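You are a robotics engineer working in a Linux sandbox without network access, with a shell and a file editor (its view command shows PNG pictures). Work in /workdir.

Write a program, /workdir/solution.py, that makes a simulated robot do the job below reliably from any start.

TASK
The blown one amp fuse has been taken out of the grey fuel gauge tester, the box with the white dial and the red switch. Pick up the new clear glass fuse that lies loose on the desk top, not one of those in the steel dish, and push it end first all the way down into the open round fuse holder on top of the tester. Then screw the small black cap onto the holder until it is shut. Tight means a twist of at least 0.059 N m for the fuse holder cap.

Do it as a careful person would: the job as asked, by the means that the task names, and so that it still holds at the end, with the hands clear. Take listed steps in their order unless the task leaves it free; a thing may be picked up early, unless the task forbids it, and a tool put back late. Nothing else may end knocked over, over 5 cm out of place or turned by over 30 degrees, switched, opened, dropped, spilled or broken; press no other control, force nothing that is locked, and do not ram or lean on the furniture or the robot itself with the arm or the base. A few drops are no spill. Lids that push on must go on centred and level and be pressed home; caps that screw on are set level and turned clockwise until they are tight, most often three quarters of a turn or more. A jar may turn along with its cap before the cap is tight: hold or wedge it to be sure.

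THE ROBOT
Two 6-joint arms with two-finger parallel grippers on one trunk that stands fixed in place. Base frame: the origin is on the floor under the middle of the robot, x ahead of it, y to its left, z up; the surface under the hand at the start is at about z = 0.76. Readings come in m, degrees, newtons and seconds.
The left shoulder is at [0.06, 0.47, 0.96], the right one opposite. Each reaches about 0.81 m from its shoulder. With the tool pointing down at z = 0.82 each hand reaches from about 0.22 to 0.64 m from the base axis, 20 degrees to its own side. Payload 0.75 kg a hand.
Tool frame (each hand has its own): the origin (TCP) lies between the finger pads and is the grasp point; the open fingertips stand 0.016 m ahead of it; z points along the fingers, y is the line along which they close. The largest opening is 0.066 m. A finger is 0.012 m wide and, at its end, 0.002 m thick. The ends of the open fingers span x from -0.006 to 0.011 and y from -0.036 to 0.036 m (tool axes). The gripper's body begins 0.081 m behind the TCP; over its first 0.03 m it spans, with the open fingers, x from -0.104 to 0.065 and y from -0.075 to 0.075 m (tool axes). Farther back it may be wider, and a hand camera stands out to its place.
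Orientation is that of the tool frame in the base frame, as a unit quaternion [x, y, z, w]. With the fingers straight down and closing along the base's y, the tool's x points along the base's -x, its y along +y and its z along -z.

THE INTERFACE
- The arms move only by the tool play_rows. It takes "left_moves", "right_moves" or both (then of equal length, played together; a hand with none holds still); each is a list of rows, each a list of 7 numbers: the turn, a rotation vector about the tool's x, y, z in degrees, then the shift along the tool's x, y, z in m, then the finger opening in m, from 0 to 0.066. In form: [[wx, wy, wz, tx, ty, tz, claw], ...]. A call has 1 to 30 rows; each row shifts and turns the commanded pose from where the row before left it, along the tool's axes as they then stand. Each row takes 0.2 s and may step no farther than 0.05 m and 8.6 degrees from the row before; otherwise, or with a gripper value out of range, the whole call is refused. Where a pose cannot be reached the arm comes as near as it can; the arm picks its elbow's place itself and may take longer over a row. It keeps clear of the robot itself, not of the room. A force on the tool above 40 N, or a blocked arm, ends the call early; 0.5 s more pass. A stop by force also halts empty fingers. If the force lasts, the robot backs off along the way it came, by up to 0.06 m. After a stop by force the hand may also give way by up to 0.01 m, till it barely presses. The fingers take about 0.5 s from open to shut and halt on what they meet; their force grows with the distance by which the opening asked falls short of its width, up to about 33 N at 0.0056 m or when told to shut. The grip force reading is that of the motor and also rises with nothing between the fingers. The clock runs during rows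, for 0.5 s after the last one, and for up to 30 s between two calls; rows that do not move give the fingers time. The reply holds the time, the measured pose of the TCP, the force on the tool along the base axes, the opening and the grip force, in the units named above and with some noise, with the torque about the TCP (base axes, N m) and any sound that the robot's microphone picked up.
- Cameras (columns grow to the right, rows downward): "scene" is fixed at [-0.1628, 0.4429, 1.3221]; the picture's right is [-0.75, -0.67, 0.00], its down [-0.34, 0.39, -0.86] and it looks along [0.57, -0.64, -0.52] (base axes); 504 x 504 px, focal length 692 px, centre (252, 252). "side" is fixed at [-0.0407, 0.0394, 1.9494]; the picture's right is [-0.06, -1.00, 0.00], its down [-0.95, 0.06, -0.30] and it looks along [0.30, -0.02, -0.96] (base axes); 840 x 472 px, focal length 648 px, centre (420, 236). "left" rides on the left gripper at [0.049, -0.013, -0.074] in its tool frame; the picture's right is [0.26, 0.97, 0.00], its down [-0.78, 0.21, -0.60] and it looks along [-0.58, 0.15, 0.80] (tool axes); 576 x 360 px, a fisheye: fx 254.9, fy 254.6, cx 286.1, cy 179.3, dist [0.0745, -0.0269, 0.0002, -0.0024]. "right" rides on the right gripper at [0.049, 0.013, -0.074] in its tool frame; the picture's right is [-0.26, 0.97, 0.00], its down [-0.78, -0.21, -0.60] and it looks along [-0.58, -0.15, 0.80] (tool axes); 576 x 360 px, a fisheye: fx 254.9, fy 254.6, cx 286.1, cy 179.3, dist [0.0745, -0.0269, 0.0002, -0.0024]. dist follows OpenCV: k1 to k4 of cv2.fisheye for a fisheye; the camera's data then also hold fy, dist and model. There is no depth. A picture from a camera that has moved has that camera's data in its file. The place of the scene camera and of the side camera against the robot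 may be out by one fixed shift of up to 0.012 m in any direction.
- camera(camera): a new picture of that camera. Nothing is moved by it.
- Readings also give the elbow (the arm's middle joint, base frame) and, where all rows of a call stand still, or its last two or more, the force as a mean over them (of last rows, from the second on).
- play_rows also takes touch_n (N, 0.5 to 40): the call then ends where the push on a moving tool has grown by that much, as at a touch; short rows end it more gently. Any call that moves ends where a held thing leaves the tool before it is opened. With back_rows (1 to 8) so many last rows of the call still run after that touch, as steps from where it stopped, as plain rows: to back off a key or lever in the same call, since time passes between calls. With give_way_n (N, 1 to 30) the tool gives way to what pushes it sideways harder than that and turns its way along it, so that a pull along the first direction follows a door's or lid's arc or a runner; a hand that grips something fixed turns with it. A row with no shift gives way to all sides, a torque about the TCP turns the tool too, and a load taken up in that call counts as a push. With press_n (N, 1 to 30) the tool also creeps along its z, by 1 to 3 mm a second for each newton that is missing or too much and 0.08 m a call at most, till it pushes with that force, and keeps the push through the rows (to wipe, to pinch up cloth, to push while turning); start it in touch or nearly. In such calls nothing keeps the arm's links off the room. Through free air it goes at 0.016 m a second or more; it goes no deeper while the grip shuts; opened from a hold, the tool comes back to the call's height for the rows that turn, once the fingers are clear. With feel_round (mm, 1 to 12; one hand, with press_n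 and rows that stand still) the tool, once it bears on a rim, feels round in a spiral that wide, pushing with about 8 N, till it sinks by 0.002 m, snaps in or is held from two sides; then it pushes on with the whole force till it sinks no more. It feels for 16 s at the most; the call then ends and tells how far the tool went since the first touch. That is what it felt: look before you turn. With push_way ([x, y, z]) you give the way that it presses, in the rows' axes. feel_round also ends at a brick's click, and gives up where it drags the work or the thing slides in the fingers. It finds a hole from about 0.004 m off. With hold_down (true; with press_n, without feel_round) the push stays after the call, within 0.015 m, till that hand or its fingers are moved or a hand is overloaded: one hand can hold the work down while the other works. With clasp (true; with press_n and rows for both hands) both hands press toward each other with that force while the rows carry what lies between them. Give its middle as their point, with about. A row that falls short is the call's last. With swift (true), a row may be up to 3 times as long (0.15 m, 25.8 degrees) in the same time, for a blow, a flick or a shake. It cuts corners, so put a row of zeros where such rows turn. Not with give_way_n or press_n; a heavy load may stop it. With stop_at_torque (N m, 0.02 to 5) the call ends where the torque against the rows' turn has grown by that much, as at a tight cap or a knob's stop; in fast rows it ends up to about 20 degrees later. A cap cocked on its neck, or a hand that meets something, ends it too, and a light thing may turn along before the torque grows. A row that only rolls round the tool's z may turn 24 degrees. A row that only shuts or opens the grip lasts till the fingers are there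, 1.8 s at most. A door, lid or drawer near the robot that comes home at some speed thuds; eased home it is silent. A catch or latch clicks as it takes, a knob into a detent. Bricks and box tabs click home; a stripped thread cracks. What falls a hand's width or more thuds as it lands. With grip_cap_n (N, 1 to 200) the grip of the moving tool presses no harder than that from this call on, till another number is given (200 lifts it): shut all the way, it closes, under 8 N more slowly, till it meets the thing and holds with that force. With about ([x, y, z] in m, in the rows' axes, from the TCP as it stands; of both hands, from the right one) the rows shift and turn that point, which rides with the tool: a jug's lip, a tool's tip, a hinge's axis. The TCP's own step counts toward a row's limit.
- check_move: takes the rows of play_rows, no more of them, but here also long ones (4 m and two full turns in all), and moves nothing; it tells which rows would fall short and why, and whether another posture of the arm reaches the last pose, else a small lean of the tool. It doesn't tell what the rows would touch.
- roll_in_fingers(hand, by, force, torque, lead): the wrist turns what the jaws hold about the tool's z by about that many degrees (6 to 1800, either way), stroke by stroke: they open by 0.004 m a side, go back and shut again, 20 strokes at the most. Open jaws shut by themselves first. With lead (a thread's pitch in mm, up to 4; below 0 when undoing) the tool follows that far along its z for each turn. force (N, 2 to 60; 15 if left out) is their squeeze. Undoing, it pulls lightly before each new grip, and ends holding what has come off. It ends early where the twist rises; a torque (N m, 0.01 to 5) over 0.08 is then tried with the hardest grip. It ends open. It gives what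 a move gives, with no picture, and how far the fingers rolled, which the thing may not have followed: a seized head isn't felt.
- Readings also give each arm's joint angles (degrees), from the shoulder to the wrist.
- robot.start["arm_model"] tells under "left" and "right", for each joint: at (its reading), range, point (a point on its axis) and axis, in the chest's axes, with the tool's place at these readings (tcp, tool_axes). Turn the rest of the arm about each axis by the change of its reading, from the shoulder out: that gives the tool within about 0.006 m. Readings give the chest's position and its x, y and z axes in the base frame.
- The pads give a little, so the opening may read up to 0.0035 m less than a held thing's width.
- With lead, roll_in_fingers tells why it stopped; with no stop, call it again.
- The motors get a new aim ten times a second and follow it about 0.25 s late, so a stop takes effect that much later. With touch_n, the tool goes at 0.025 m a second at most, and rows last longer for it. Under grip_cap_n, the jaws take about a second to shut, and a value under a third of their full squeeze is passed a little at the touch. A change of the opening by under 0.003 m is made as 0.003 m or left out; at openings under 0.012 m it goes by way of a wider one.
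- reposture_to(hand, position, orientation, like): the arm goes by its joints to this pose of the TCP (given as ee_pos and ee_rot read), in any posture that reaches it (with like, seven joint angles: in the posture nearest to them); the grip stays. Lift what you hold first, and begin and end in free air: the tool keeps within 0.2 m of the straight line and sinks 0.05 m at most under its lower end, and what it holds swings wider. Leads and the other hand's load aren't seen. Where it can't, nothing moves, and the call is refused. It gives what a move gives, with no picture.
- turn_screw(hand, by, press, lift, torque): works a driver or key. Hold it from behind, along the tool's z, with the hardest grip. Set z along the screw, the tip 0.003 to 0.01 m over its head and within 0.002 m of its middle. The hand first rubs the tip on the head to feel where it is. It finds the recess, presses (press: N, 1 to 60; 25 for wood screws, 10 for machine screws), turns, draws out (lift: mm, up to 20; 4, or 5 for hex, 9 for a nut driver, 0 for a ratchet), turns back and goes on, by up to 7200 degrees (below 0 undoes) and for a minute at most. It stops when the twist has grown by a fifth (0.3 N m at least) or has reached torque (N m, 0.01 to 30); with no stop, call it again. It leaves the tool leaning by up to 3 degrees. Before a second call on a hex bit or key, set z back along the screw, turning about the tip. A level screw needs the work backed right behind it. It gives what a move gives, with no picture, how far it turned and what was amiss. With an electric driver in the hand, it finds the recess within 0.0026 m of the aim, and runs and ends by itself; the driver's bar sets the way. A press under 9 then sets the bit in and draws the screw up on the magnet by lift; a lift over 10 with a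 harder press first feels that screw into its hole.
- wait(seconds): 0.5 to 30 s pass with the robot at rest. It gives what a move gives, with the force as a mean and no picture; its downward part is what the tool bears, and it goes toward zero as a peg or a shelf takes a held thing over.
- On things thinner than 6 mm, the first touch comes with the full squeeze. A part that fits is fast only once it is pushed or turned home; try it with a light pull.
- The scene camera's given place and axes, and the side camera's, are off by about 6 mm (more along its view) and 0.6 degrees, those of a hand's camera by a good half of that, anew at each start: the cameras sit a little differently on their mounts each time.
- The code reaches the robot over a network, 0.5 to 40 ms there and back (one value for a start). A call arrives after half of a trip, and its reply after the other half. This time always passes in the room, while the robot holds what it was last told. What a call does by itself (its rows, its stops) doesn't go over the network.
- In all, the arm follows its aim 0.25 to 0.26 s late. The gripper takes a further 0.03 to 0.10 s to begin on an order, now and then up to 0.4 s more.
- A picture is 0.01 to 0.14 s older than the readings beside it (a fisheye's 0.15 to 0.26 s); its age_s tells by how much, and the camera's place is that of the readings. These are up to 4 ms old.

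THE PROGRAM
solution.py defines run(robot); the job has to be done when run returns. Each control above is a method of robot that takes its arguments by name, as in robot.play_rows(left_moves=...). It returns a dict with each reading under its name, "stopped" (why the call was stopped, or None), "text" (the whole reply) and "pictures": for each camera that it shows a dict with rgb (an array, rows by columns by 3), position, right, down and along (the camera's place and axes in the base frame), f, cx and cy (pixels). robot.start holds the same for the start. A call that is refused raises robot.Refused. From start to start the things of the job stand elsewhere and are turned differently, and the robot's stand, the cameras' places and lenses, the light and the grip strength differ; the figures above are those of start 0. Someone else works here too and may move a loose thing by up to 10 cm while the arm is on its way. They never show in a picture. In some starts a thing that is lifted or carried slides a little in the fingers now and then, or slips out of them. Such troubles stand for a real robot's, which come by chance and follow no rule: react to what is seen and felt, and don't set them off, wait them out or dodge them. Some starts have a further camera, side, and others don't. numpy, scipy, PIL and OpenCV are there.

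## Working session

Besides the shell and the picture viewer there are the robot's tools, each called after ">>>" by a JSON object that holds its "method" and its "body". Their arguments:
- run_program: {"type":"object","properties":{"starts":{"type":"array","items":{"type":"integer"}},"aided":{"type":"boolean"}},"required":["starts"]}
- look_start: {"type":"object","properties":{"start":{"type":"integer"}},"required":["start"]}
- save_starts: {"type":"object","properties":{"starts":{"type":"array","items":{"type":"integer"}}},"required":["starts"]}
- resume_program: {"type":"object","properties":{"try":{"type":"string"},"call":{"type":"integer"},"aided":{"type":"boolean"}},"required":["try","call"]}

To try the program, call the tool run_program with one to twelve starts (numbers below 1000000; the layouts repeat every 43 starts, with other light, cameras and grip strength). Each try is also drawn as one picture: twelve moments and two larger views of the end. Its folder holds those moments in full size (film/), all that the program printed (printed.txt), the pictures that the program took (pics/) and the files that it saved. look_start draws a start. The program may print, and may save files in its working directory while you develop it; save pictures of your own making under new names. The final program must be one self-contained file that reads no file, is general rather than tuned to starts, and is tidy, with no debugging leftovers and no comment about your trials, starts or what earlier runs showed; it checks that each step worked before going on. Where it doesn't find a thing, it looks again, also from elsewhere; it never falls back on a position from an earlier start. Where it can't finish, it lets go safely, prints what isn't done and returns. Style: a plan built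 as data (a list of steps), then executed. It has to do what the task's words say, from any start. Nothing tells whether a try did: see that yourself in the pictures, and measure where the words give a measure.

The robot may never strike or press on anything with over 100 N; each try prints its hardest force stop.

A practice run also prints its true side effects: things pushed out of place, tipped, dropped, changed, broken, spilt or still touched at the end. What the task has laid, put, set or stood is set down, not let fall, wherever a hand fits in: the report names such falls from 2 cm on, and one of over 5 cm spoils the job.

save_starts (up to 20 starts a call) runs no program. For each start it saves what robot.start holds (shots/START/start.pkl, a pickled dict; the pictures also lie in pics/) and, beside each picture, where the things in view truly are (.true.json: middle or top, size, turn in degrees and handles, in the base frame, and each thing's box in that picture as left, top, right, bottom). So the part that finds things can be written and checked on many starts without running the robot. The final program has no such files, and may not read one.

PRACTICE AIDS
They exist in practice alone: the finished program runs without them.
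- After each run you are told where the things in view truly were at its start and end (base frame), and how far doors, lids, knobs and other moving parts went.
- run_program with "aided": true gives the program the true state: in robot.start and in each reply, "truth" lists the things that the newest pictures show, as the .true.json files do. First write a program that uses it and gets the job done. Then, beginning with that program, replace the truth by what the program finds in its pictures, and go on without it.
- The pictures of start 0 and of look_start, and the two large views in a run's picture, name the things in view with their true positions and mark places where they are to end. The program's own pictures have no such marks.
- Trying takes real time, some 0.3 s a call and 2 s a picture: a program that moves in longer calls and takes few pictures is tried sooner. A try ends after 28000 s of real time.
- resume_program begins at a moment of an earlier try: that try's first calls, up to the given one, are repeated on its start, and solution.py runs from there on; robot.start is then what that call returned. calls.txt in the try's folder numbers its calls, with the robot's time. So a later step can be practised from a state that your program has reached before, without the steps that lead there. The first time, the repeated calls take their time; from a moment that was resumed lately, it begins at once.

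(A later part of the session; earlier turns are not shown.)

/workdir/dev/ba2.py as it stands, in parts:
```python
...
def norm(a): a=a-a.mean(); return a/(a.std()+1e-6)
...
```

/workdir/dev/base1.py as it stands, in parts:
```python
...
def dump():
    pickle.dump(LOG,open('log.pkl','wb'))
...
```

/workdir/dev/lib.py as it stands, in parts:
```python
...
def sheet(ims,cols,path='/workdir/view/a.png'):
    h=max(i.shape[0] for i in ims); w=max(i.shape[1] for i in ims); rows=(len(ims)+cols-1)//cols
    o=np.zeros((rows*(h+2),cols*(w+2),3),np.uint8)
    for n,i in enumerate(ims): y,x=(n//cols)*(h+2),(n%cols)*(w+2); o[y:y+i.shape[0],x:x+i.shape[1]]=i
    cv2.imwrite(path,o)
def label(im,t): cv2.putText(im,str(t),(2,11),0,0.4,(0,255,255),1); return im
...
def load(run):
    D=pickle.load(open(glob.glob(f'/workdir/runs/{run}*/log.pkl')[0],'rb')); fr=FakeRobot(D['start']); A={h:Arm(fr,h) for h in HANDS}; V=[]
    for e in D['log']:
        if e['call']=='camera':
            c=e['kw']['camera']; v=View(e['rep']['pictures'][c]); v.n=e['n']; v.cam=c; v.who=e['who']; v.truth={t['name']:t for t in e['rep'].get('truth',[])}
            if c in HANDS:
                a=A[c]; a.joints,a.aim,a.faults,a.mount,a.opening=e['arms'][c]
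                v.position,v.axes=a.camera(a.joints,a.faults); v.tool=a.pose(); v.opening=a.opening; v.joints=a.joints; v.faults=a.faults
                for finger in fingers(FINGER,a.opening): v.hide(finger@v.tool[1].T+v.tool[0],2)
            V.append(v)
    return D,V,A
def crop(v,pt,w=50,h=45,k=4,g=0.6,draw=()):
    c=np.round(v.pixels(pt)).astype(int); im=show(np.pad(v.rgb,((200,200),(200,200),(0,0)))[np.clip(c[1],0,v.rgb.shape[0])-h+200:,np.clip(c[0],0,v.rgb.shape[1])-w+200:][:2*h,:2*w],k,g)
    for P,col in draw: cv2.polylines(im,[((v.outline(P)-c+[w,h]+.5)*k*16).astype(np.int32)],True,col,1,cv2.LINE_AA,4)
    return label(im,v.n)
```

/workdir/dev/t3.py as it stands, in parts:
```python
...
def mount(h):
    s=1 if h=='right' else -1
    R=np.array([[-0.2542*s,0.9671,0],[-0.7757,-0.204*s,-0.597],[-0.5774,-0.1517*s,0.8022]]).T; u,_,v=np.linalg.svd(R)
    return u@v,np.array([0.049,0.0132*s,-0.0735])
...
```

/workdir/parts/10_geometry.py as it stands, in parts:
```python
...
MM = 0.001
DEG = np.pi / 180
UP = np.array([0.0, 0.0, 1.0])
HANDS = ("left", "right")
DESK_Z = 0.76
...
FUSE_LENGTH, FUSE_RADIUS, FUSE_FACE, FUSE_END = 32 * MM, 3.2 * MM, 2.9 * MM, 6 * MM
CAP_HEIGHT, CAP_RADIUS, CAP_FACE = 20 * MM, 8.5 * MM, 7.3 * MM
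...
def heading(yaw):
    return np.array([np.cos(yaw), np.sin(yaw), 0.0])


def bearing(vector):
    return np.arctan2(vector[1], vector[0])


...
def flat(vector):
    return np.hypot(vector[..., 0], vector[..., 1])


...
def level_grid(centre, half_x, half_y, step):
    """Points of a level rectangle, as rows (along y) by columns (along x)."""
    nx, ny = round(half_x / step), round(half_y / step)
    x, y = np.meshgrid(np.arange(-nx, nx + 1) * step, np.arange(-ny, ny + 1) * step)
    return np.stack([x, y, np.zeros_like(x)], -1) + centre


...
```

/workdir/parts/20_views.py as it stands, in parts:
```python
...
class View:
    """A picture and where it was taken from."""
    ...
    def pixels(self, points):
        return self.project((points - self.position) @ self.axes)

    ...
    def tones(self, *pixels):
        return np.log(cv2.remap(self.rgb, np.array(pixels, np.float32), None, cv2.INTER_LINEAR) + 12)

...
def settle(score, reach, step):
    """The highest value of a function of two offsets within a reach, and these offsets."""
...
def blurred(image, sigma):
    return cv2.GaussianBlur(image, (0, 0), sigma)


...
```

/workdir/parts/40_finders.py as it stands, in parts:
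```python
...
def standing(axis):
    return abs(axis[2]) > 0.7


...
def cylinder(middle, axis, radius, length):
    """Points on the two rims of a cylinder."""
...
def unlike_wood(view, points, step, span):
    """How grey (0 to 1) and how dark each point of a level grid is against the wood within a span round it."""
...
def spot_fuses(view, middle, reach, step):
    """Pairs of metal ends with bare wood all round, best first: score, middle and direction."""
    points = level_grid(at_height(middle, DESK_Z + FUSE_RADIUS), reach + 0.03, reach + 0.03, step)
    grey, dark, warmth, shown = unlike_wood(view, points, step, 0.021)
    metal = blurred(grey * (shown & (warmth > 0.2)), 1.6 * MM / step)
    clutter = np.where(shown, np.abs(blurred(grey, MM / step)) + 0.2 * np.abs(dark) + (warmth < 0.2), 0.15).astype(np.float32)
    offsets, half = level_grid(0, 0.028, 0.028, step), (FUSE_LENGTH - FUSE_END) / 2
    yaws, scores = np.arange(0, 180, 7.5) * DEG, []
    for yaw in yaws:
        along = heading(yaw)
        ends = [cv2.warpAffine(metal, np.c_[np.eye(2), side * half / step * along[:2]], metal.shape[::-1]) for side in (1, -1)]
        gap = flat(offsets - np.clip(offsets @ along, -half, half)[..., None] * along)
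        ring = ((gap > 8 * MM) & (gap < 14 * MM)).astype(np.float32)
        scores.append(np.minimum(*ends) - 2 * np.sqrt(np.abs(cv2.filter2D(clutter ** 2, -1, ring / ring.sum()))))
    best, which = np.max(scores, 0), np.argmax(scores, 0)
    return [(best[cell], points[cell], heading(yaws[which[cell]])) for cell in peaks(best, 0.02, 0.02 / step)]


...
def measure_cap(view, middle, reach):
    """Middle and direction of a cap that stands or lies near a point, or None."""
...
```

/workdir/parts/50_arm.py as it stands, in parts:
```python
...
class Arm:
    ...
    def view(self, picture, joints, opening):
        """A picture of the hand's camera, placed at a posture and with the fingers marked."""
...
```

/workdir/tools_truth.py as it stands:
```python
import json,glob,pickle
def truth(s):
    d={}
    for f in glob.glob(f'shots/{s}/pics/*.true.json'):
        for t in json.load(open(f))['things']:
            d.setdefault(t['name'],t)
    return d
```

```bash
cd /workdir && cat > dev/h1.py <<'EOF'
exec(open('dev/lib.py').read())
for run in ['028_start45','028_start47','027_start46','027_start50']:
    D,V,A=load(run); print(run)
    for v in V:
        if v.cam in HANDS and ('confirm' in v.who or 'around' in v.who or 'pick' in v.who) and 'insert_fuse' not in v.who:
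            t=[t for n,t in v.truth.items() if 'cap' in n]
            if not t: print(v.n,v.who[2:5],'no truth'); continue
            t=t[0]; c=np.array(t.get('centre',t.get('top')))
            f=measure_cap(v,c,0.03); ray=c-v.position; 
            print(v.n,[w for w in v.who if w in('confirm','around','pick')],{k:t[k] for k in t if k in('centre','yaw','tilt')},'elev',round(np.arctan2(-ray[2],flat(ray))/DEG),'bear',round(bearing(ray)/DEG),'d',round(np.linalg.norm(ray),3), f and ((f[0]*1000).round(0), 'stand' if standing(f[1]) else round(bearing(f[1])/DEG)))
EOF
python3 dev/h1.py
```

```text
028_start45
43 ['confirm'] {'centre': [0.44, -0.13, 0.77], 'yaw': -90.0, 'tilt': 0} elev 74 bear 113 d 0.201 (array([ 446., -135.,  770.]), 'stand')
46 ['confirm'] {'centre': [0.44, -0.13, 0.77], 'yaw': -90.0, 'tilt': 0} elev 78 bear 174 d 0.209 (array([ 446., -134.,  770.]), 'stand')
49 ['confirm'] {'centre': [0.44, -0.13, 0.77], 'yaw': -90.0, 'tilt': 0} elev 79 bear -168 d 0.208 (array([ 446., -134.,  770.]), 'stand')
52 ['confirm'] {'centre': [0.44, -0.13, 0.77], 'yaw': -90.0, 'tilt': 0} elev 78 bear 110 d 0.196 (array([ 446., -135.,  770.]), 'stand')
57 ['pick'] {'centre': [0.44, -0.13, 0.77], 'yaw': -90.0, 'tilt': 0} elev 85 bear 57 d 0.137 (array([ 446., -135.,  770.]), 'stand')
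104 ['confirm'] {'centre': [0.326, -0.192, 0.768], 'yaw': 30.0, 'tilt': 90} elev 79 bear 123 d 0.204 (array([ 332., -196.,  768.]), 120)
107 ['confirm'] {'centre': [0.326, -0.192, 0.768], 'yaw': 30.0, 'tilt': 90} elev 80 bear -150 d 0.211 None
110 ['confirm'] {'centre': [0.326, -0.192, 0.768], 'yaw': 30.0, 'tilt': 90} elev 83 bear -37 d 0.21 (array([ 332., -196.,  768.]), 120)
113 ['around'] {'centre': [0.326, -0.192, 0.768], 'yaw': 30.0, 'tilt': 90} elev 83 bear -36 d 0.209 (array([ 332., -196.,  768.]), 120)
116 ['around'] {'centre': [0.326, -0.192, 0.768], 'yaw': 30.0, 'tilt': 90} elev 80 bear -149 d 0.212 (array([ 332., -196.,  768.]), 120)
119 ['around'] {'centre': [0.326, -0.192, 0.768], 'yaw': 30.0, 'tilt': 90} elev 49 bear 123 d 0.219 (array([ 333., -198.,  770.]), 'stand')
122 ['around'] {'centre': [0.326, -0.192, 0.768], 'yaw': 30.0, 'tilt': 90} elev 53 bear -58 d 0.22 (array([ 330., -194.,  770.]), 'stand')
125 ['confirm'] {'centre': [0.326, -0.192, 0.768], 'yaw': 30.0, 'tilt': 90} elev 79 bear 120 d 0.204 (array([ 332., -196.,  768.]), 120)
128 ['confirm'] {'centre': [0.326, -0.192, 0.768], 'yaw': 30.0, 'tilt': 90} elev 80 bear -148 d 0.21 (array([ 332., -196.,  768.]), 120)
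132 ['pick'] {'centre': [0.326, -0.192, 0.768], 'yaw': 30.0, 'tilt': 90} elev 39 bear 116 d 0.128 (array([ 332., -197.,  768.]), 120)
152 ['pick'] {'centre': [0.327, -0.192, 0.768], 'yaw': 30.0, 'tilt': 90} elev 18 bear 114 d 0.105 None
186 ['confirm'] {'centre': [0.328, -0.192, 0.768], 'yaw': 31.0, 'tilt': 90} elev 79 bear 96 d 0.206 (array([ 333., -196.,  768.]), 120)
189 ['confirm'] {'centre': [0.328, -0.192, 0.768], 'yaw': 31.0, 'tilt': 90} elev 82 bear 2 d 0.211 (array([ 333., -195.,  768.]), 120)
193 ['pick'] {'centre': [0.328, -0.192, 0.768], 'yaw': 31.0, 'tilt': 90} elev 36 bear -71 d 0.114 (array([ 332., -193.,  768.]), 120)
243 ['confirm'] {'centre': [0.329, -0.19, 0.768], 'yaw': 31.0, 'tilt': 88} elev 79 bear 122 d 0.203 (array([ 335., -194.,  768.]), 120)
246 ['confirm'] {'centre': [0.329, -0.19, 0.768], 'yaw': 31.0, 'tilt': 88} elev 80 bear -148 d 0.211 (array([ 335., -193.,  768.]), 120)
250 ['pick'] {'centre': [0.329, -0.19, 0.768], 'yaw': 31.0, 'tilt': 88} elev 35 bear 116 d 0.125 (array([ 335., -194.,  768.]), 120)
271 ['pick'] {'centre': [0.33, -0.189, 0.768], 'yaw': 32.0, 'tilt': 88} elev 13 bear 114 d 0.105 None
303 ['around', 'run', 'run'] no truth
306 ['around', 'run', 'run'] no truth
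309 ['run', 'run', '<module>'] no truth
312 ['run', 'run', '<module>'] no truth
028_start47
43 ['confirm'] {'centre': [0.44, -0.13, 0.77], 'yaw': -90.0, 'tilt': 0} elev 76 bear 98 d 0.205 (array([ 441., -127.,  770.]), 'stand')
47 ['confirm'] {'centre': [0.44, -0.13, 0.77], 'yaw': -90.0, 'tilt': 0} elev 82 bear 0 d 0.213 (array([ 441., -127.,  770.]), 'stand')
50 ['confirm'] {'centre': [0.44, -0.13, 0.77], 'yaw': -90.0, 'tilt': 0} elev 81 bear -24 d 0.198 (array([ 441., -127.,  770.]), 'stand')
53 ['confirm'] {'centre': [0.44, -0.13, 0.77], 'yaw': -90.0, 'tilt': 0} elev 81 bear -146 d 0.214 (array([ 441., -127.,  770.]), 'stand')
57 ['pick'] {'centre': [0.44, -0.13, 0.77], 'yaw': -90.0, 'tilt': 0} elev 87 bear 30 d 0.157 (array([ 441., -127.,  770.]), 'stand')
114 ['confirm'] {'centre': [0.316, -0.118, 0.768], 'yaw': -180.0, 'tilt': 90} elev 81 bear 98 d 0.212 (array([ 316., -115.,  768.]), 90)
117 ['confirm'] {'centre': [0.316, -0.118, 0.768], 'yaw': -180.0, 'tilt': 90} elev 81 bear -33 d 0.214 (array([ 316., -115.,  768.]), 90)
120 ['around'] {'centre': [0.316, -0.118, 0.768], 'yaw': -180.0, 'tilt': 90} elev 81 bear -35 d 0.214 (array([ 317., -115.,  768.]), 90)
123 ['around'] {'centre': [0.316, -0.118, 0.768], 'yaw': -180.0, 'tilt': 90} elev 80 bear -134 d 0.206 (array([ 316., -115.,  768.]), 90)
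126 ['around'] {'centre': [0.316, -0.118, 0.768], 'yaw': -180.0, 'tilt': 90} elev 50 bear 93 d 0.219 (array([ 317., -117.,  770.]), 'stand')
129 ['around'] {'centre': [0.316, -0.118, 0.768], 'yaw': -180.0, 'tilt': 90} elev 51 bear -87 d 0.228 (array([ 316., -112.,  770.]), 'stand')
132 ['confirm'] {'centre': [0.316, -0.118, 0.768], 'yaw': -180.0, 'tilt': 90} elev 82 bear 122 d 0.206 (array([ 317., -115.,  768.]), 90)
135 ['confirm'] {'centre': [0.316, -0.118, 0.768], 'yaw': -180.0, 'tilt': 90} elev 81 bear -133 d 0.216 (array([ 316., -115.,  768.]), 90)
139 ['pick'] {'centre': [0.316, -0.118, 0.768], 'yaw': -180.0, 'tilt': 90} elev 40 bear 85 d 0.122 (array([ 316., -115.,  768.]), 90)
158 ['pick'] {'centre': [0.317, -0.117, 0.768], 'yaw': -180.0, 'tilt': 90} elev 19 bear 82 d 0.101 None
195 ['confirm'] {'centre': [0.317, -0.117, 0.768], 'yaw': -180.0, 'tilt': 90} elev 81 bear 101 d 0.215 (array([ 317., -114.,  768.]), 90)
198 ['confirm'] {'centre': [0.317, -0.117, 0.768], 'yaw': -180.0, 'tilt': 90} elev 81 bear -34 d 0.214 (array([ 317., -114.,  768.]), 90)
027_start46
271 ['confirm'] {'centre': [0.49, -0.13, 0.77], 'yaw': -90.0, 'tilt': 0} elev 81 bear 98 d 0.203 (array([ 494., -125.,  770.]), 'stand')
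274 ['confirm'] {'centre': [0.49, -0.13, 0.77], 'yaw': -90.0, 'tilt': 0} elev 72 bear 142 d 0.216 (array([ 495., -125.,  770.]), 'stand')
278 ['pick'] {'centre': [0.49, -0.13, 0.77], 'yaw': -90.0, 'tilt': 0} elev 55 bear 85 d 0.132 (array([ 494., -125.,  770.]), 'stand')
303 ['pick'] {'centre': [0.489, -0.13, 0.77], 'yaw': -90.0, 'tilt': 0} elev 34 bear 83 d 0.092 None
315 ['confirm'] {'centre': [0.487, -0.13, 0.768], 'yaw': -73.0, 'tilt': 88} elev 83 bear 104 d 0.213 (array([ 492., -124.,  768.]), 20)
319 ['confirm'] {'centre': [0.487, -0.13, 0.768], 'yaw': -73.0, 'tilt': 88} elev 78 bear -172 d 0.23 (array([ 492., -124.,  768.]), 20)
323 ['pick'] {'centre': [0.487, -0.13, 0.768], 'yaw': -73.0, 'tilt': 88} elev 56 bear 85 d 0.135 (array([ 492., -124.,  768.]), 10)
330 ['confirm'] {'centre': [0.487, -0.13, 0.768], 'yaw': -73.0, 'tilt': 88} elev 82 bear 79 d 0.212 (array([ 492., -125.,  768.]), 10)
334 ['confirm'] {'centre': [0.487, -0.13, 0.768], 'yaw': -73.0, 'tilt': 88} elev 81 bear -178 d 0.226 (array([ 492., -124.,  768.]), 20)
338 ['pick'] {'centre': [0.487, -0.13, 0.768], 'yaw': -73.0, 'tilt': 88} elev 57 bear 84 d 0.133 (array([ 492., -124.,  768.]), 10)
369 ['confirm'] {'centre': [0.485, -0.129, 0.768], 'yaw': -90.0, 'tilt': 88} elev 82 bear 81 d 0.21 (array([ 490., -125.,  768.]), 0)
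373 ['confirm'] {'centre': [0.485, -0.129, 0.768], 'yaw': -90.0, 'tilt': 88} elev 81 bear -179 d 0.228 (array([ 490., -124.,  768.]), 0)
377 ['pick'] {'centre': [0.485, -0.129, 0.768], 'yaw': -90.0, 'tilt': 88} elev 56 bear 84 d 0.135 (array([ 490., -124.,  768.]), 0)
384 ['confirm'] {'centre': [0.485, -0.129, 0.768], 'yaw': -90.0, 'tilt': 88} elev 81 bear 78 d 0.212 (array([ 490., -125.,  768.]), 0)
388 ['confirm'] {'centre': [0.485, -0.129, 0.768], 'yaw': -90.0, 'tilt': 88} elev 81 bear 177 d 0.226 (array([ 490., -125.,  768.]), 0)
392 ['pick'] {'centre': [0.485, -0.129, 0.768], 'yaw': -90.0, 'tilt': 88} elev 56 bear 83 d 0.135 (array([ 490., -124.,  768.]), 0)
422 ['confirm'] {'centre': [0.482, -0.129, 0.768], 'yaw': -89.0, 'tilt': 88} elev 81 bear 81 d 0.21 (array([ 487., -124.,  768.]), 0)
426 ['confirm'] {'centre': [0.482, -0.129, 0.768], 'yaw': -89.0, 'tilt': 88} elev 81 bear 178 d 0.227 (array([ 487., -124.,  768.]), 0)
430 ['pick'] {'centre': [0.482, -0.129, 0.768], 'yaw': -89.0, 'tilt': 88} elev 55 bear 84 d 0.134 (array([ 486., -123.,  768.]), 0)
437 ['confirm'] {'centre': [0.482, -0.129, 0.768], 'yaw': -89.0, 'tilt': 88} elev 82 bear 75 d 0.212 (array([ 487., -124.,  768.]), 0)
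441 ['confirm'] {'centre': [0.482, -0.129, 0.768], 'yaw': -89.0, 'tilt': 88} elev 81 bear -178 d 0.226 (array([ 486., -124.,  768.]), 0)
445 ['pick'] {'centre': [0.482, -0.129, 0.768], 'yaw': -89.0, 'tilt': 88} elev 55 bear 85 d 0.132 (array([ 487., -123.,  768.]), 0)
027_start50
248 ['confirm'] {'centre': [0.49, -0.13, 0.77], 'yaw': -90.0, 'tilt': 0} elev 81 bear 0 d 0.206 (array([ 489., -134.,  770.]), 'stand')
251 ['confirm'] {'centre': [0.49, -0.13, 0.77], 'yaw': -90.0, 'tilt': 0} elev 74 bear 78 d 0.209 (array([ 489., -133.,  770.]), 'stand')
255 ['pick'] {'centre': [0.49, -0.13, 0.77], 'yaw': -90.0, 'tilt': 0} elev 51 bear -9 d 0.136 (array([ 488., -133.,  770.]), 'stand')
276 ['pick'] {'centre': [0.49, -0.132, 0.77], 'yaw': -90.0, 'tilt': 0} elev 31 bear -7 d 0.104 None
289 ['confirm'] {'centre': [0.499, -0.13, 0.768], 'yaw': -25.0, 'tilt': 88} elev 83 bear 129 d 0.227 (array([ 498., -133.,  768.]), 70)
293 ['confirm'] {'centre': [0.499, -0.13, 0.768], 'yaw': -25.0, 'tilt': 88} elev 81 bear -7 d 0.226 (array([ 498., -134.,  768.]), 70)
297 ['pick'] {'centre': [0.499, -0.13, 0.768], 'yaw': -25.0, 'tilt': 88} elev 53 bear -7 d 0.139 (array([ 497., -132.,  768.]), 70)
325 ['confirm'] {'centre': [0.502, -0.133, 0.768], 'yaw': 2.0, 'tilt': 90} elev 83 bear 172 d 0.226 (array([ 501., -136.,  768.]), 90)
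328 ['confirm'] {'centre': [0.502, -0.133, 0.768], 'yaw': 2.0, 'tilt': 90} elev 81 bear 1 d 0.228 (array([ 501., -136.,  768.]), 90)
332 ['pick'] {'centre': [0.502, -0.133, 0.768], 'yaw': 2.0, 'tilt': 90} elev 53 bear -10 d 0.138 (array([ 501., -136.,  768.]), 90)
339 ['confirm'] {'centre': [0.502, -0.133, 0.768], 'yaw': 2.0, 'tilt': 90} elev 82 bear 128 d 0.227 (array([ 501., -136.,  768.]), 90)
343 ['confirm'] {'centre': [0.502, -0.133, 0.768], 'yaw': 2.0, 'tilt': 90} elev 82 bear -1 d 0.227 (array([ 501., -136.,  768.]), 90)
347 ['pick'] {'centre': [0.502, -0.133, 0.768], 'yaw': 2.0, 'tilt': 90} elev 53 bear -9 d 0.139 (array([ 500., -136.,  768.]), 90)
375 ['confirm'] {'centre': [0.504, -0.131, 0.768], 'yaw': -4.0, 'tilt': 88} elev 82 bear 172 d 0.227 (array([ 503., -134.,  768.]), 90)
378 ['confirm'] {'centre': [0.504, -0.131, 0.768], 'yaw': -4.0, 'tilt': 88} elev 81 bear 3 d 0.227 (array([ 504., -134.,  768.]), 90)
382 ['pick'] {'centre': [0.504, -0.131, 0.768], 'yaw': -4.0, 'tilt': 88} elev 53 bear -10 d 0.139 (array([ 502., -134.,  768.]), 90)
389 ['confirm'] {'centre': [0.504, -0.131, 0.768], 'yaw': -4.0, 'tilt': 88} elev 81 bear 175 d 0.229 (array([ 503., -134.,  768.]), 90)
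392 ['confirm'] {'centre': [0.504, -0.131, 0.768], 'yaw': -4.0, 'tilt': 88} elev 82 bear -1 d 0.226 (array([ 503., -135.,  768.]), 90)
396 ['pick'] {'centre': [0.504, -0.131, 0.768], 'yaw': -4.0, 'tilt': 88} elev 54 bear -10 d 0.139 (array([ 502., -134.,  768.]), 90)
424 ['confirm'] {'centre': [0.504, -0.128, 0.768], 'yaw': 0.0, 'tilt': 90} elev 81 bear 168 d 0.227 (array([ 503., -132.,  768.]), 90)
427 ['confirm'] {'centre': [0.504, -0.128, 0.768], 'yaw': 0.0, 'tilt': 90} elev 81 bear 5 d 0.225 (array([ 503., -132.,  768.]), 90)
431 ['pick'] {'centre': [0.504, -0.128, 0.768], 'yaw': 0.0, 'tilt': 90} elev 52 bear -10 d 0.139 (array([ 502., -132.,  768.]), 90)
```

```bash
cd /workdir && cat > dev/h2.py <<'EOF'
exec(open('dev/lib.py').read())
def hollow(view, face, axis):
    across=np.cross(axis,np.eye(3)[np.argmin(np.abs(axis))]); across/=np.linalg.norm(across); ways=np.array([across,np.cross(axis,across)])
    def score(x):
        rings=[view.pixels(cylinder(face+x@ways,axis,r,0)[:32]) for r in (5.9*MM,3*MM)]
        ring,bore=view.tones(*rings).mean(-1)
        return np.percentile(ring-bore,25)
    return settle(score,2.5*MM,0.5*MM)
ims=[]
D,V,A=load('028_start45'); V={v.n:v for v in V}
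c=np.array([332,-196,768.5])*MM; ax=heading(120*DEG)
def one(v,c,ax,tag):
    s=-np.sign((c-v.position)@ax); face=c+s*ax*CAP_HEIGHT/2
    h,x=hollow(v,face,ax); print(tag,v.n,round(h,3),x/MM)
    ims.append(label(crop(v,c,30,30,4,0.5),'      %.2f'%h))
for n in (119,122,132,193,104,110): one(V[n],c,ax,'lying')
for n in (43,46,49,57): one(V[n],np.array([446,-134.5,770])*MM,UP,'up')
for n in (303,306,309,312):
    f=measure_cap(V[n],np.array([.335,-.194,.77]),0.03); print(f)
    one(V[n],np.array([.335,-.194,.77]) if f is None else f[0],UP,'inv')
D,V,A=load('028_start47'); V={v.n:v for v in V}
for n in (126,129,139): one(V[n],np.array([316,-115,768.5])*MM,heading(90*DEG),'lying')
D,V,A=load('027_start46'); V={v.n:v for v in V}
for n in (323,377): one(V[n],np.array([491,-124,768.5])*MM,heading(10*DEG),'lying')
D,V,A=load('027_start50'); V={v.n:v for v in V}
for n in (297,): one(V[n],np.array([498,-133,768.5])*MM,heading(70*DEG),'lying')
sheet(ims,7)
EOF
python3 dev/h2.py
```

```text
lying 119 0.454 [-0.5   1.25]
lying 122 0.077 [2.88 0.62]
lying 132 0.416 [-0.75  0.  ]
lying 193 0.038 [0.62 3.  ]
lying 104 0.2 [1.12 1.5 ]
lying 110 0.079 [1.38 2.75]
up 43 0.077 [2.62 0.62]
up 46 -0.003 [0.38 0.12]
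up 49 0.004 [-0.12 -0.12]
up 57 0.06 [3.   2.75]
(array([ 0.34, -0.19,  0.77]), array([-0., -0., -1.]))
inv 303 0.135 [-2.  2.]
(array([ 0.34, -0.19,  0.77]), array([-0., -0., -1.]))
inv 306 0.314 [ 0.12 -1.12]
(array([ 0.34, -0.19,  0.77]), array([-0., -0., -1.]))
inv 309 0.988 [-0.38  0.5 ]
(array([ 0.34, -0.19,  0.77]), array([-0., -0., -1.]))
inv 312 1.187 [ 0.   -0.62]
lying 126 0.076 [-1.62  2.5 ]
lying 129 0.309 [1.   2.38]
lying 139 0.034 [-2.62  1.  ]
lying 323 0.068 [-2.75 -1.12]
lying 377 0.017 [3. 3.]
lying 297 -0.017 [-2.    2.25]
```

View /workdir/view/a.png

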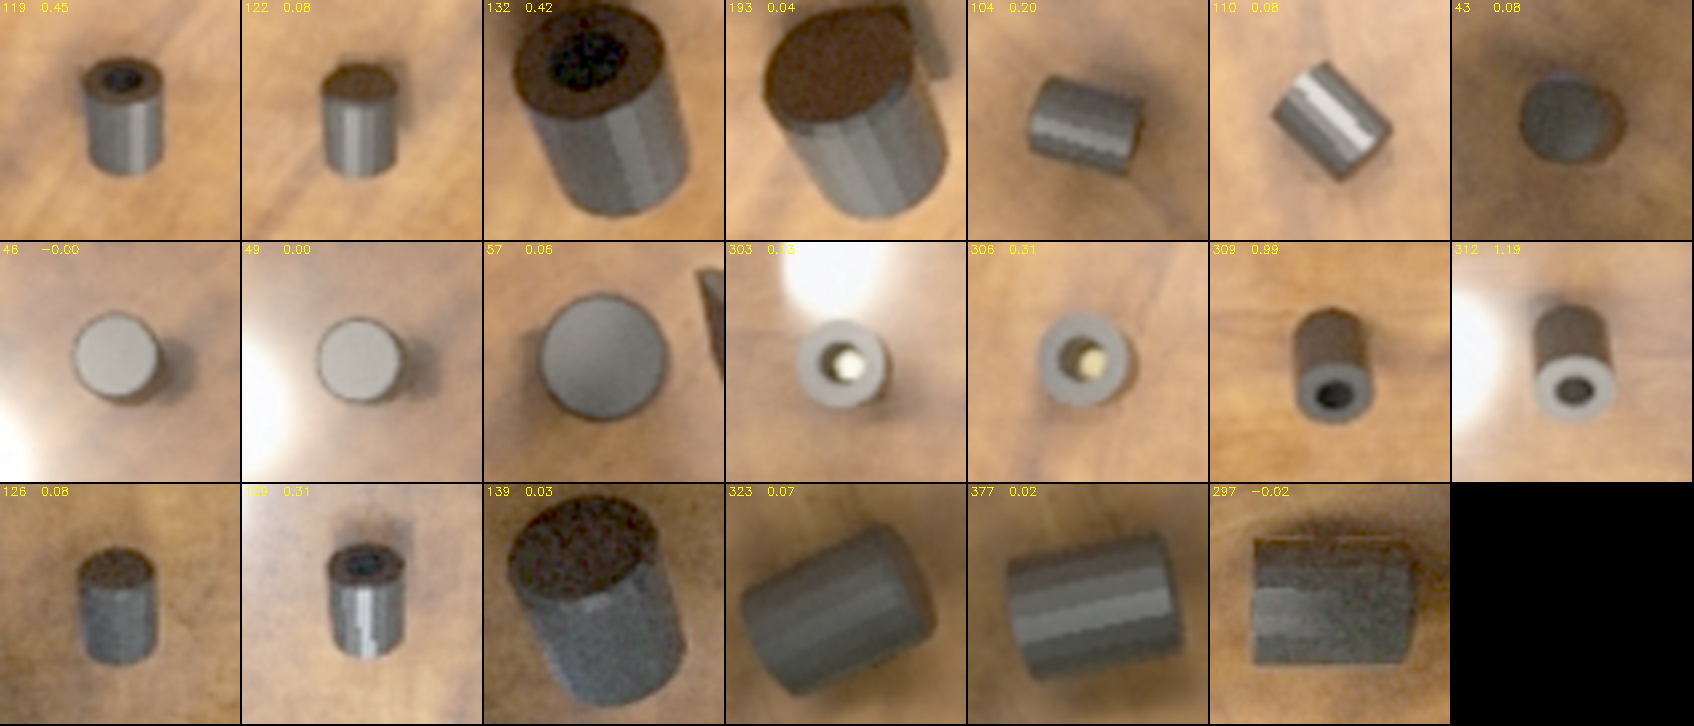

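```bash
cd /workdir && cat > dev/h3.py <<'EOF'
exec(open('dev/lib.py').read())
import pickle
R=[]
for f in sorted(glob.glob('/workdir/runs/02[2-7]*/log.pkl')):
    run=f.split('/')[3]; D,V,A=load(run)
    for v in V:
        if v.cam in HANDS and 'confirm' in v.who and 'insert_fuse' in v.who:
            p,ax=v.tool; ray=ax@(np.array([22,0,16])*MM-A[v.cam].mount[0]); g=v.position+ray*(DESK_Z-v.position[2])/ray[2]
            s=spot_fuses(v,g,0.045,0.8*MM); t=v.truth.get('one amp fuse')
            if s:
                ok=t is not None and flat(np.array(t['centre'])-s[0][1])<0.025
                v.rgb=v.rgb.astype(np.uint8); R.append((ok,run[4:],v,s[0]))
pickle.dump([(ok,r,v.__dict__,s) for ok,r,v,s in R],open('/tmp/fuseviews.pkl','wb'))
good=sorted([r for r in R if r[0]],key=lambda r:r[3][0]); bad=[r for r in R if not r[0]]
print(len(good),len(bad))
ims=[]
for ok,run,v,s in bad[:14]+good[:14]:
    ims.append(label(crop(v,s[1],36,36,3,0.7),'       %.2f %s'%(s[0],run[5:])))
sheet(ims,7)
EOF
python3 dev/h3.py
```

```text
99 13
```

View /workdir/view/a.png

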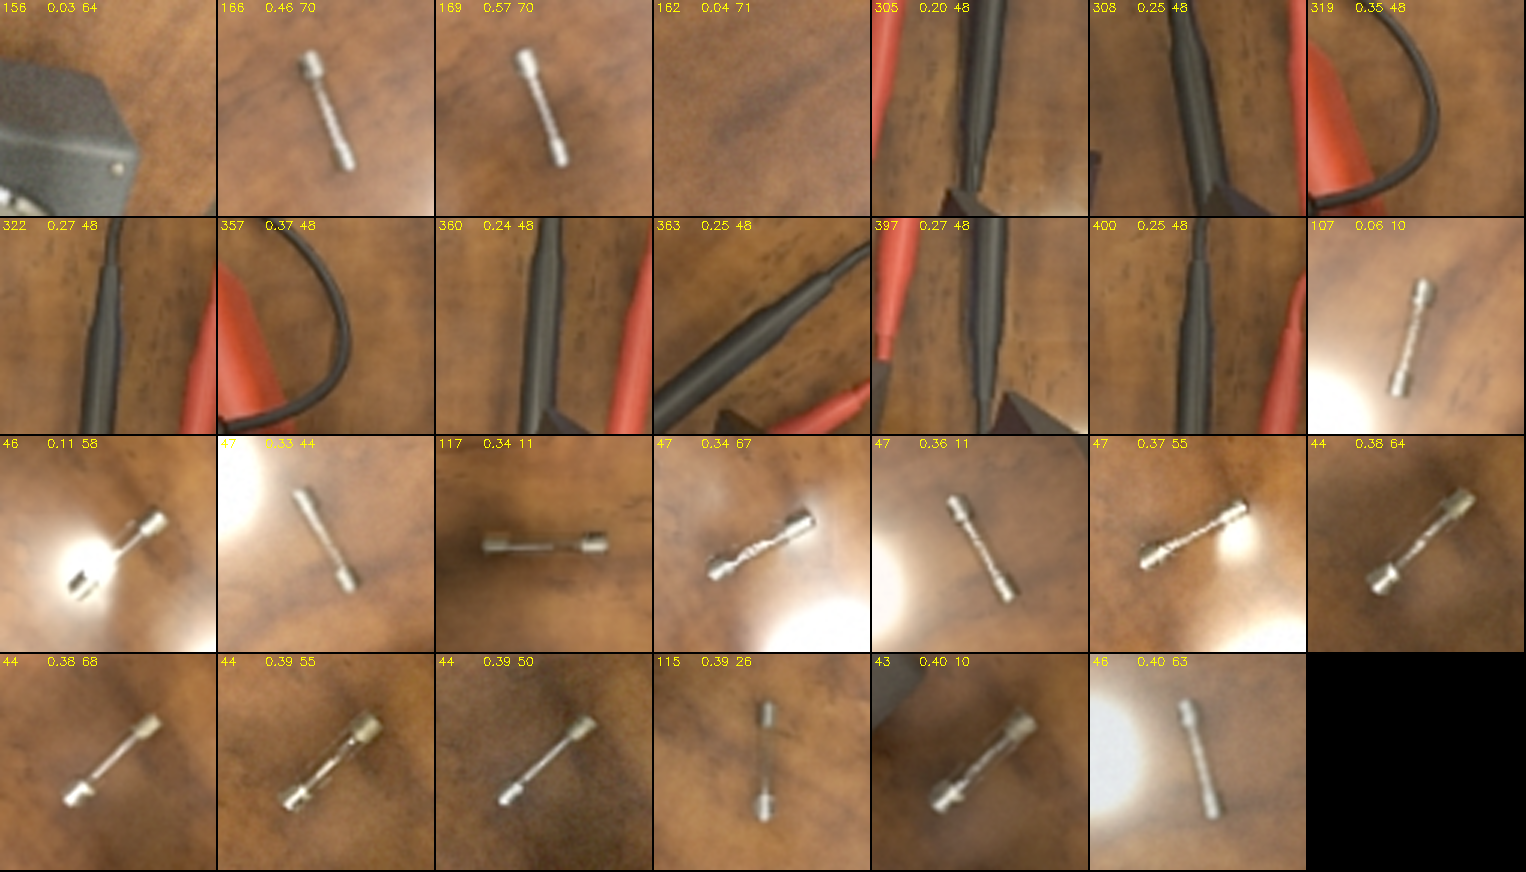

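```bash
cd /workdir && cat > dev/h4.py <<'EOF'
exec(open('dev/lib.py').read())
R=pickle.load(open('/tmp/fuseviews.pkl','rb')); out=[]
for ok,run,d,s in R:
    v=View.__new__(View); v.__dict__.update(d); v.rgb=v.rgb.astype(np.float32)
    _,middle,along=s; cues=[]
    for side in (1,-1):
        guess = middle + side * along * (FUSE_LENGTH - FUSE_END) / 2
        points = level_grid(guess, 0.018, 0.018, 0.4 * MM)
        grey,dark,_,_ = unlike_wood(v, points, 0.4 * MM, 0.021)
        weight = np.clip(grey - 0.25, 0, 0.3) * (flat(points - guess) < 6 * MM) + 1e-6
        cues.append((dark*weight).sum()/weight.sum())
    out.append((round(float(max(cues)),2),round(float(min(cues)),2),ok,run[5:],v.n,round(float(s[0]),2)))
for o in sorted(out)[::-1][:24]: print(o)
EOF
python3 dev/h4.py
```

```text
(0.64, 0.58, np.False_, '48', 357, 0.37)
(0.61, 0.59, np.False_, '48', 319, 0.35)
(0.53, 0.36, np.False_, '48', 363, 0.25)
(0.49, 0.23, np.False_, '48', 305, 0.2)
(0.47, 0.29, np.False_, '48', 400, 0.25)
(0.45, 0.3, np.False_, '48', 322, 0.27)
(0.39, 0.27, np.False_, '48', 397, 0.27)
(0.38, 0.22, np.False_, '48', 308, 0.25)
(0.36, 0.27, np.False_, '48', 360, 0.24)
(0.22, 0.15, np.False_, '64', 156, 0.03)
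(0.13, 0.08, np.True_, '26', 112, 0.47)
(0.06, 0.02, np.True_, '72', 43, 0.51)
(0.06, -0.07, np.True_, '26', 115, 0.39)
(0.04, -0.07, np.True_, '26', 110, 0.54)
(0.03, -0.02, np.True_, '70', 48, 0.52)
(0.02, 0.01, np.True_, '46', 92, 0.46)
(0.01, 0.01, np.False_, '71', 162, 0.04)
(0.01, -0.02, np.True_, '56', 47, 0.52)
(0.01, -0.04, np.True_, '10', 110, 0.53)
(0.0, -0.02, np.True_, '61', 47, 0.4)
(0.0, -0.04, np.True_, '71', 67, 0.46)
(-0.0, -0.05, np.True_, '71', 50, 0.47)
(0.0, -0.1, np.True_, '71', 170, 0.48)
(-0.01, -0.01, np.True_, '48', 48, 0.47)
```

```bash
cd /workdir && cat > dev/h5.py <<'EOF'
exec(open('dev/lib.py').read())
src=open('parts/40_finders.py').read()
R=pickle.load(open('/tmp/fuseviews.pkl','rb'))
for name,new in (('old','grey'),('new','(grey - np.maximum(dark, 0))')):
    exec(src.replace('metal = blurred(grey *','metal = blurred('+new+' *'))
    g=[];b=[]
    for ok,run,d,s in R:
        v=View.__new__(View); v.__dict__.update(d); v.rgb=v.rgb.astype(np.float32)
        f=spot_fuses(v,s[1],0.02,0.8*MM)
        (g if ok or run.endswith('70') else b).append(round(float(f[0][0]),2) if f else 0)
    print(name,sorted(g)[:12],np.median(g),sorted(b))
    res=[]
    for run in sorted(glob.glob('/workdir/runs/02[2-6]*/log.pkl')):
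        D,V,A=load(run.split('/')[3]); ov=[v for v in V if 'survey' in v.who]
        t=[t for t in D['start']['truth'] if t['name']=='one amp fuse'] or [v.truth['one amp fuse'] for v in V if 'one amp fuse' in v.truth]
        c=np.array(t[0]['centre']); views=ov+[View(p) for p in D['start']['pictures'].values()]
        clues=[cl for v in views for cl in spot_fuses(v,np.array([.39,0,.76]),0.38,1.6*MM)]
        sc=[(sum(s**2 for s,m,_ in clues if flat(m-cl[1])<0.03),flat(cl[1]-c)<0.04) for cl in clues]
        res.append((round(float(max([s for s,o in sc if o],default=0))**.5,2),round(float(max([s for s,o in sc if not o],default=0))**.5,2)))
    print(res)
EOF
python3 dev/h5.py
```

```text
old [0.06, 0.11, 0.33, 0.34, 0.34, 0.36, 0.37, 0.38, 0.38, 0.39, 0.39, 0.39] 0.48 [0, 0.05, 0.1, 0.11, 0.2, 0.24, 0.25, 0.25, 0.25, 0.27, 0.27]
[(0.76, 0.44), (0.97, 0.5), (1.05, 0.51), (1.02, 0.39), (1.0, 0.35), (0.92, 0.51), (1.28, 0.69), (1.09, 0.46), (0.91, 0.51), (1.15, 0.64), (1.1, 0.29), (0.94, 0.47), (0.94, 0.31), (0.95, 0.55), (1.09, 0.46), (0.91, 0.51), (1.1, 0.29), (0.95, 0.55), (1.07, 0.51), (0.87, 0.54), (1.15, 0.51), (0.94, 0.37), (0.94, 0.21), (0.9, 0.49), (1.05, 0.48), (1.11, 0.47), (0.87, 0.54), (0.82, 0.38), (1.1, 0.7), (1.22, 0.67), (1.14, 0.44), (1.15, 0.38), (1.37, 0.43), (1.17, 0.46)]
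new [0, 0.1, 0.23, 0.27, 0.27, 0.28, 0.28, 0.29, 0.29, 0.31, 0.31, 0.32] 0.43 [0, 0, 0, 0, 0, 0, 0, 0, 0.03, 0.04, 0.05]
[(0.64, 0.36), (0.87, 0.19), (0.93, 0.51), (0.84, 0.12), (0.95, 0.17), (0.59, 0.27), (1.22, 0.49), (0.94, 0.33), (0.75, 0.42), (1.0, 0.47), (0.99, 0.06), (0.73, 0.25), (0.75, 0.25), (0.85, 0.32), (0.94, 0.33), (0.75, 0.42), (0.99, 0.06), (0.84, 0.32), (0.96, 0.27), (0.72, 0.4), (1.1, 0.4), (0.8, 0.33), (0.77, 0.18), (0.76, 0.17), (0.89, 0.41), (0.92, 0.2), (0.72, 0.4), (0.7, 0.22), (0.91, 0.2), (1.01, 0.37), (1.05, 0.18), (1.08, 0.26), (1.28, 0.36), (0.99, 0.24)]
```

```bash
cd /workdir && grep -n "metal = " parts/40_finders.py && grep -n "def hollow\|def orient\|tumbled" parts/*.py; cat dev/tr.py | head -30
```

```text
58:    metal = blurred(grey * (shown & (warmth > 0.2)), 1.6 * MM / step)
# tr.py RUN hand n0 n1 : true pose rel. holder, lead, joints lead, force
exec(open('dev/lib.py').read())
D,V,A=load(sys.argv[1]); h=sys.argv[2]; a=A[h]; n0,n1=int(sys.argv[3]),int(sys.argv[4])
for e in D['log']:
    if n0<=e['n']<=n1 and e['call']!='camera':
        a.joints,a.aim,a.faults,a.mount,a.opening=e['arms'][h]; a.note(e['rep']); r=e['rep']; p,ax=a.pose(); q=a.pose(a.aim)[0]
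        pt=np.array(eval(sys.argv[5]))*MM if len(sys.argv)>5 else np.zeros(3)
        print(e['n'],'/'.join(w for w in e['who'][1:4]),len(e['kw'].get(h+'_moves',[])),'at',((p+ax@pt-e['extra']['holder'])/MM).round(1),'aim',((q-p)/MM).round(1),'dq',((a.aim-a.joints)/DEG).round(1),'F',r[h+'_contact_force'],'o',round(r[h+'_opening']/MM,1),'STOP' if r['stopped'] else '')
```

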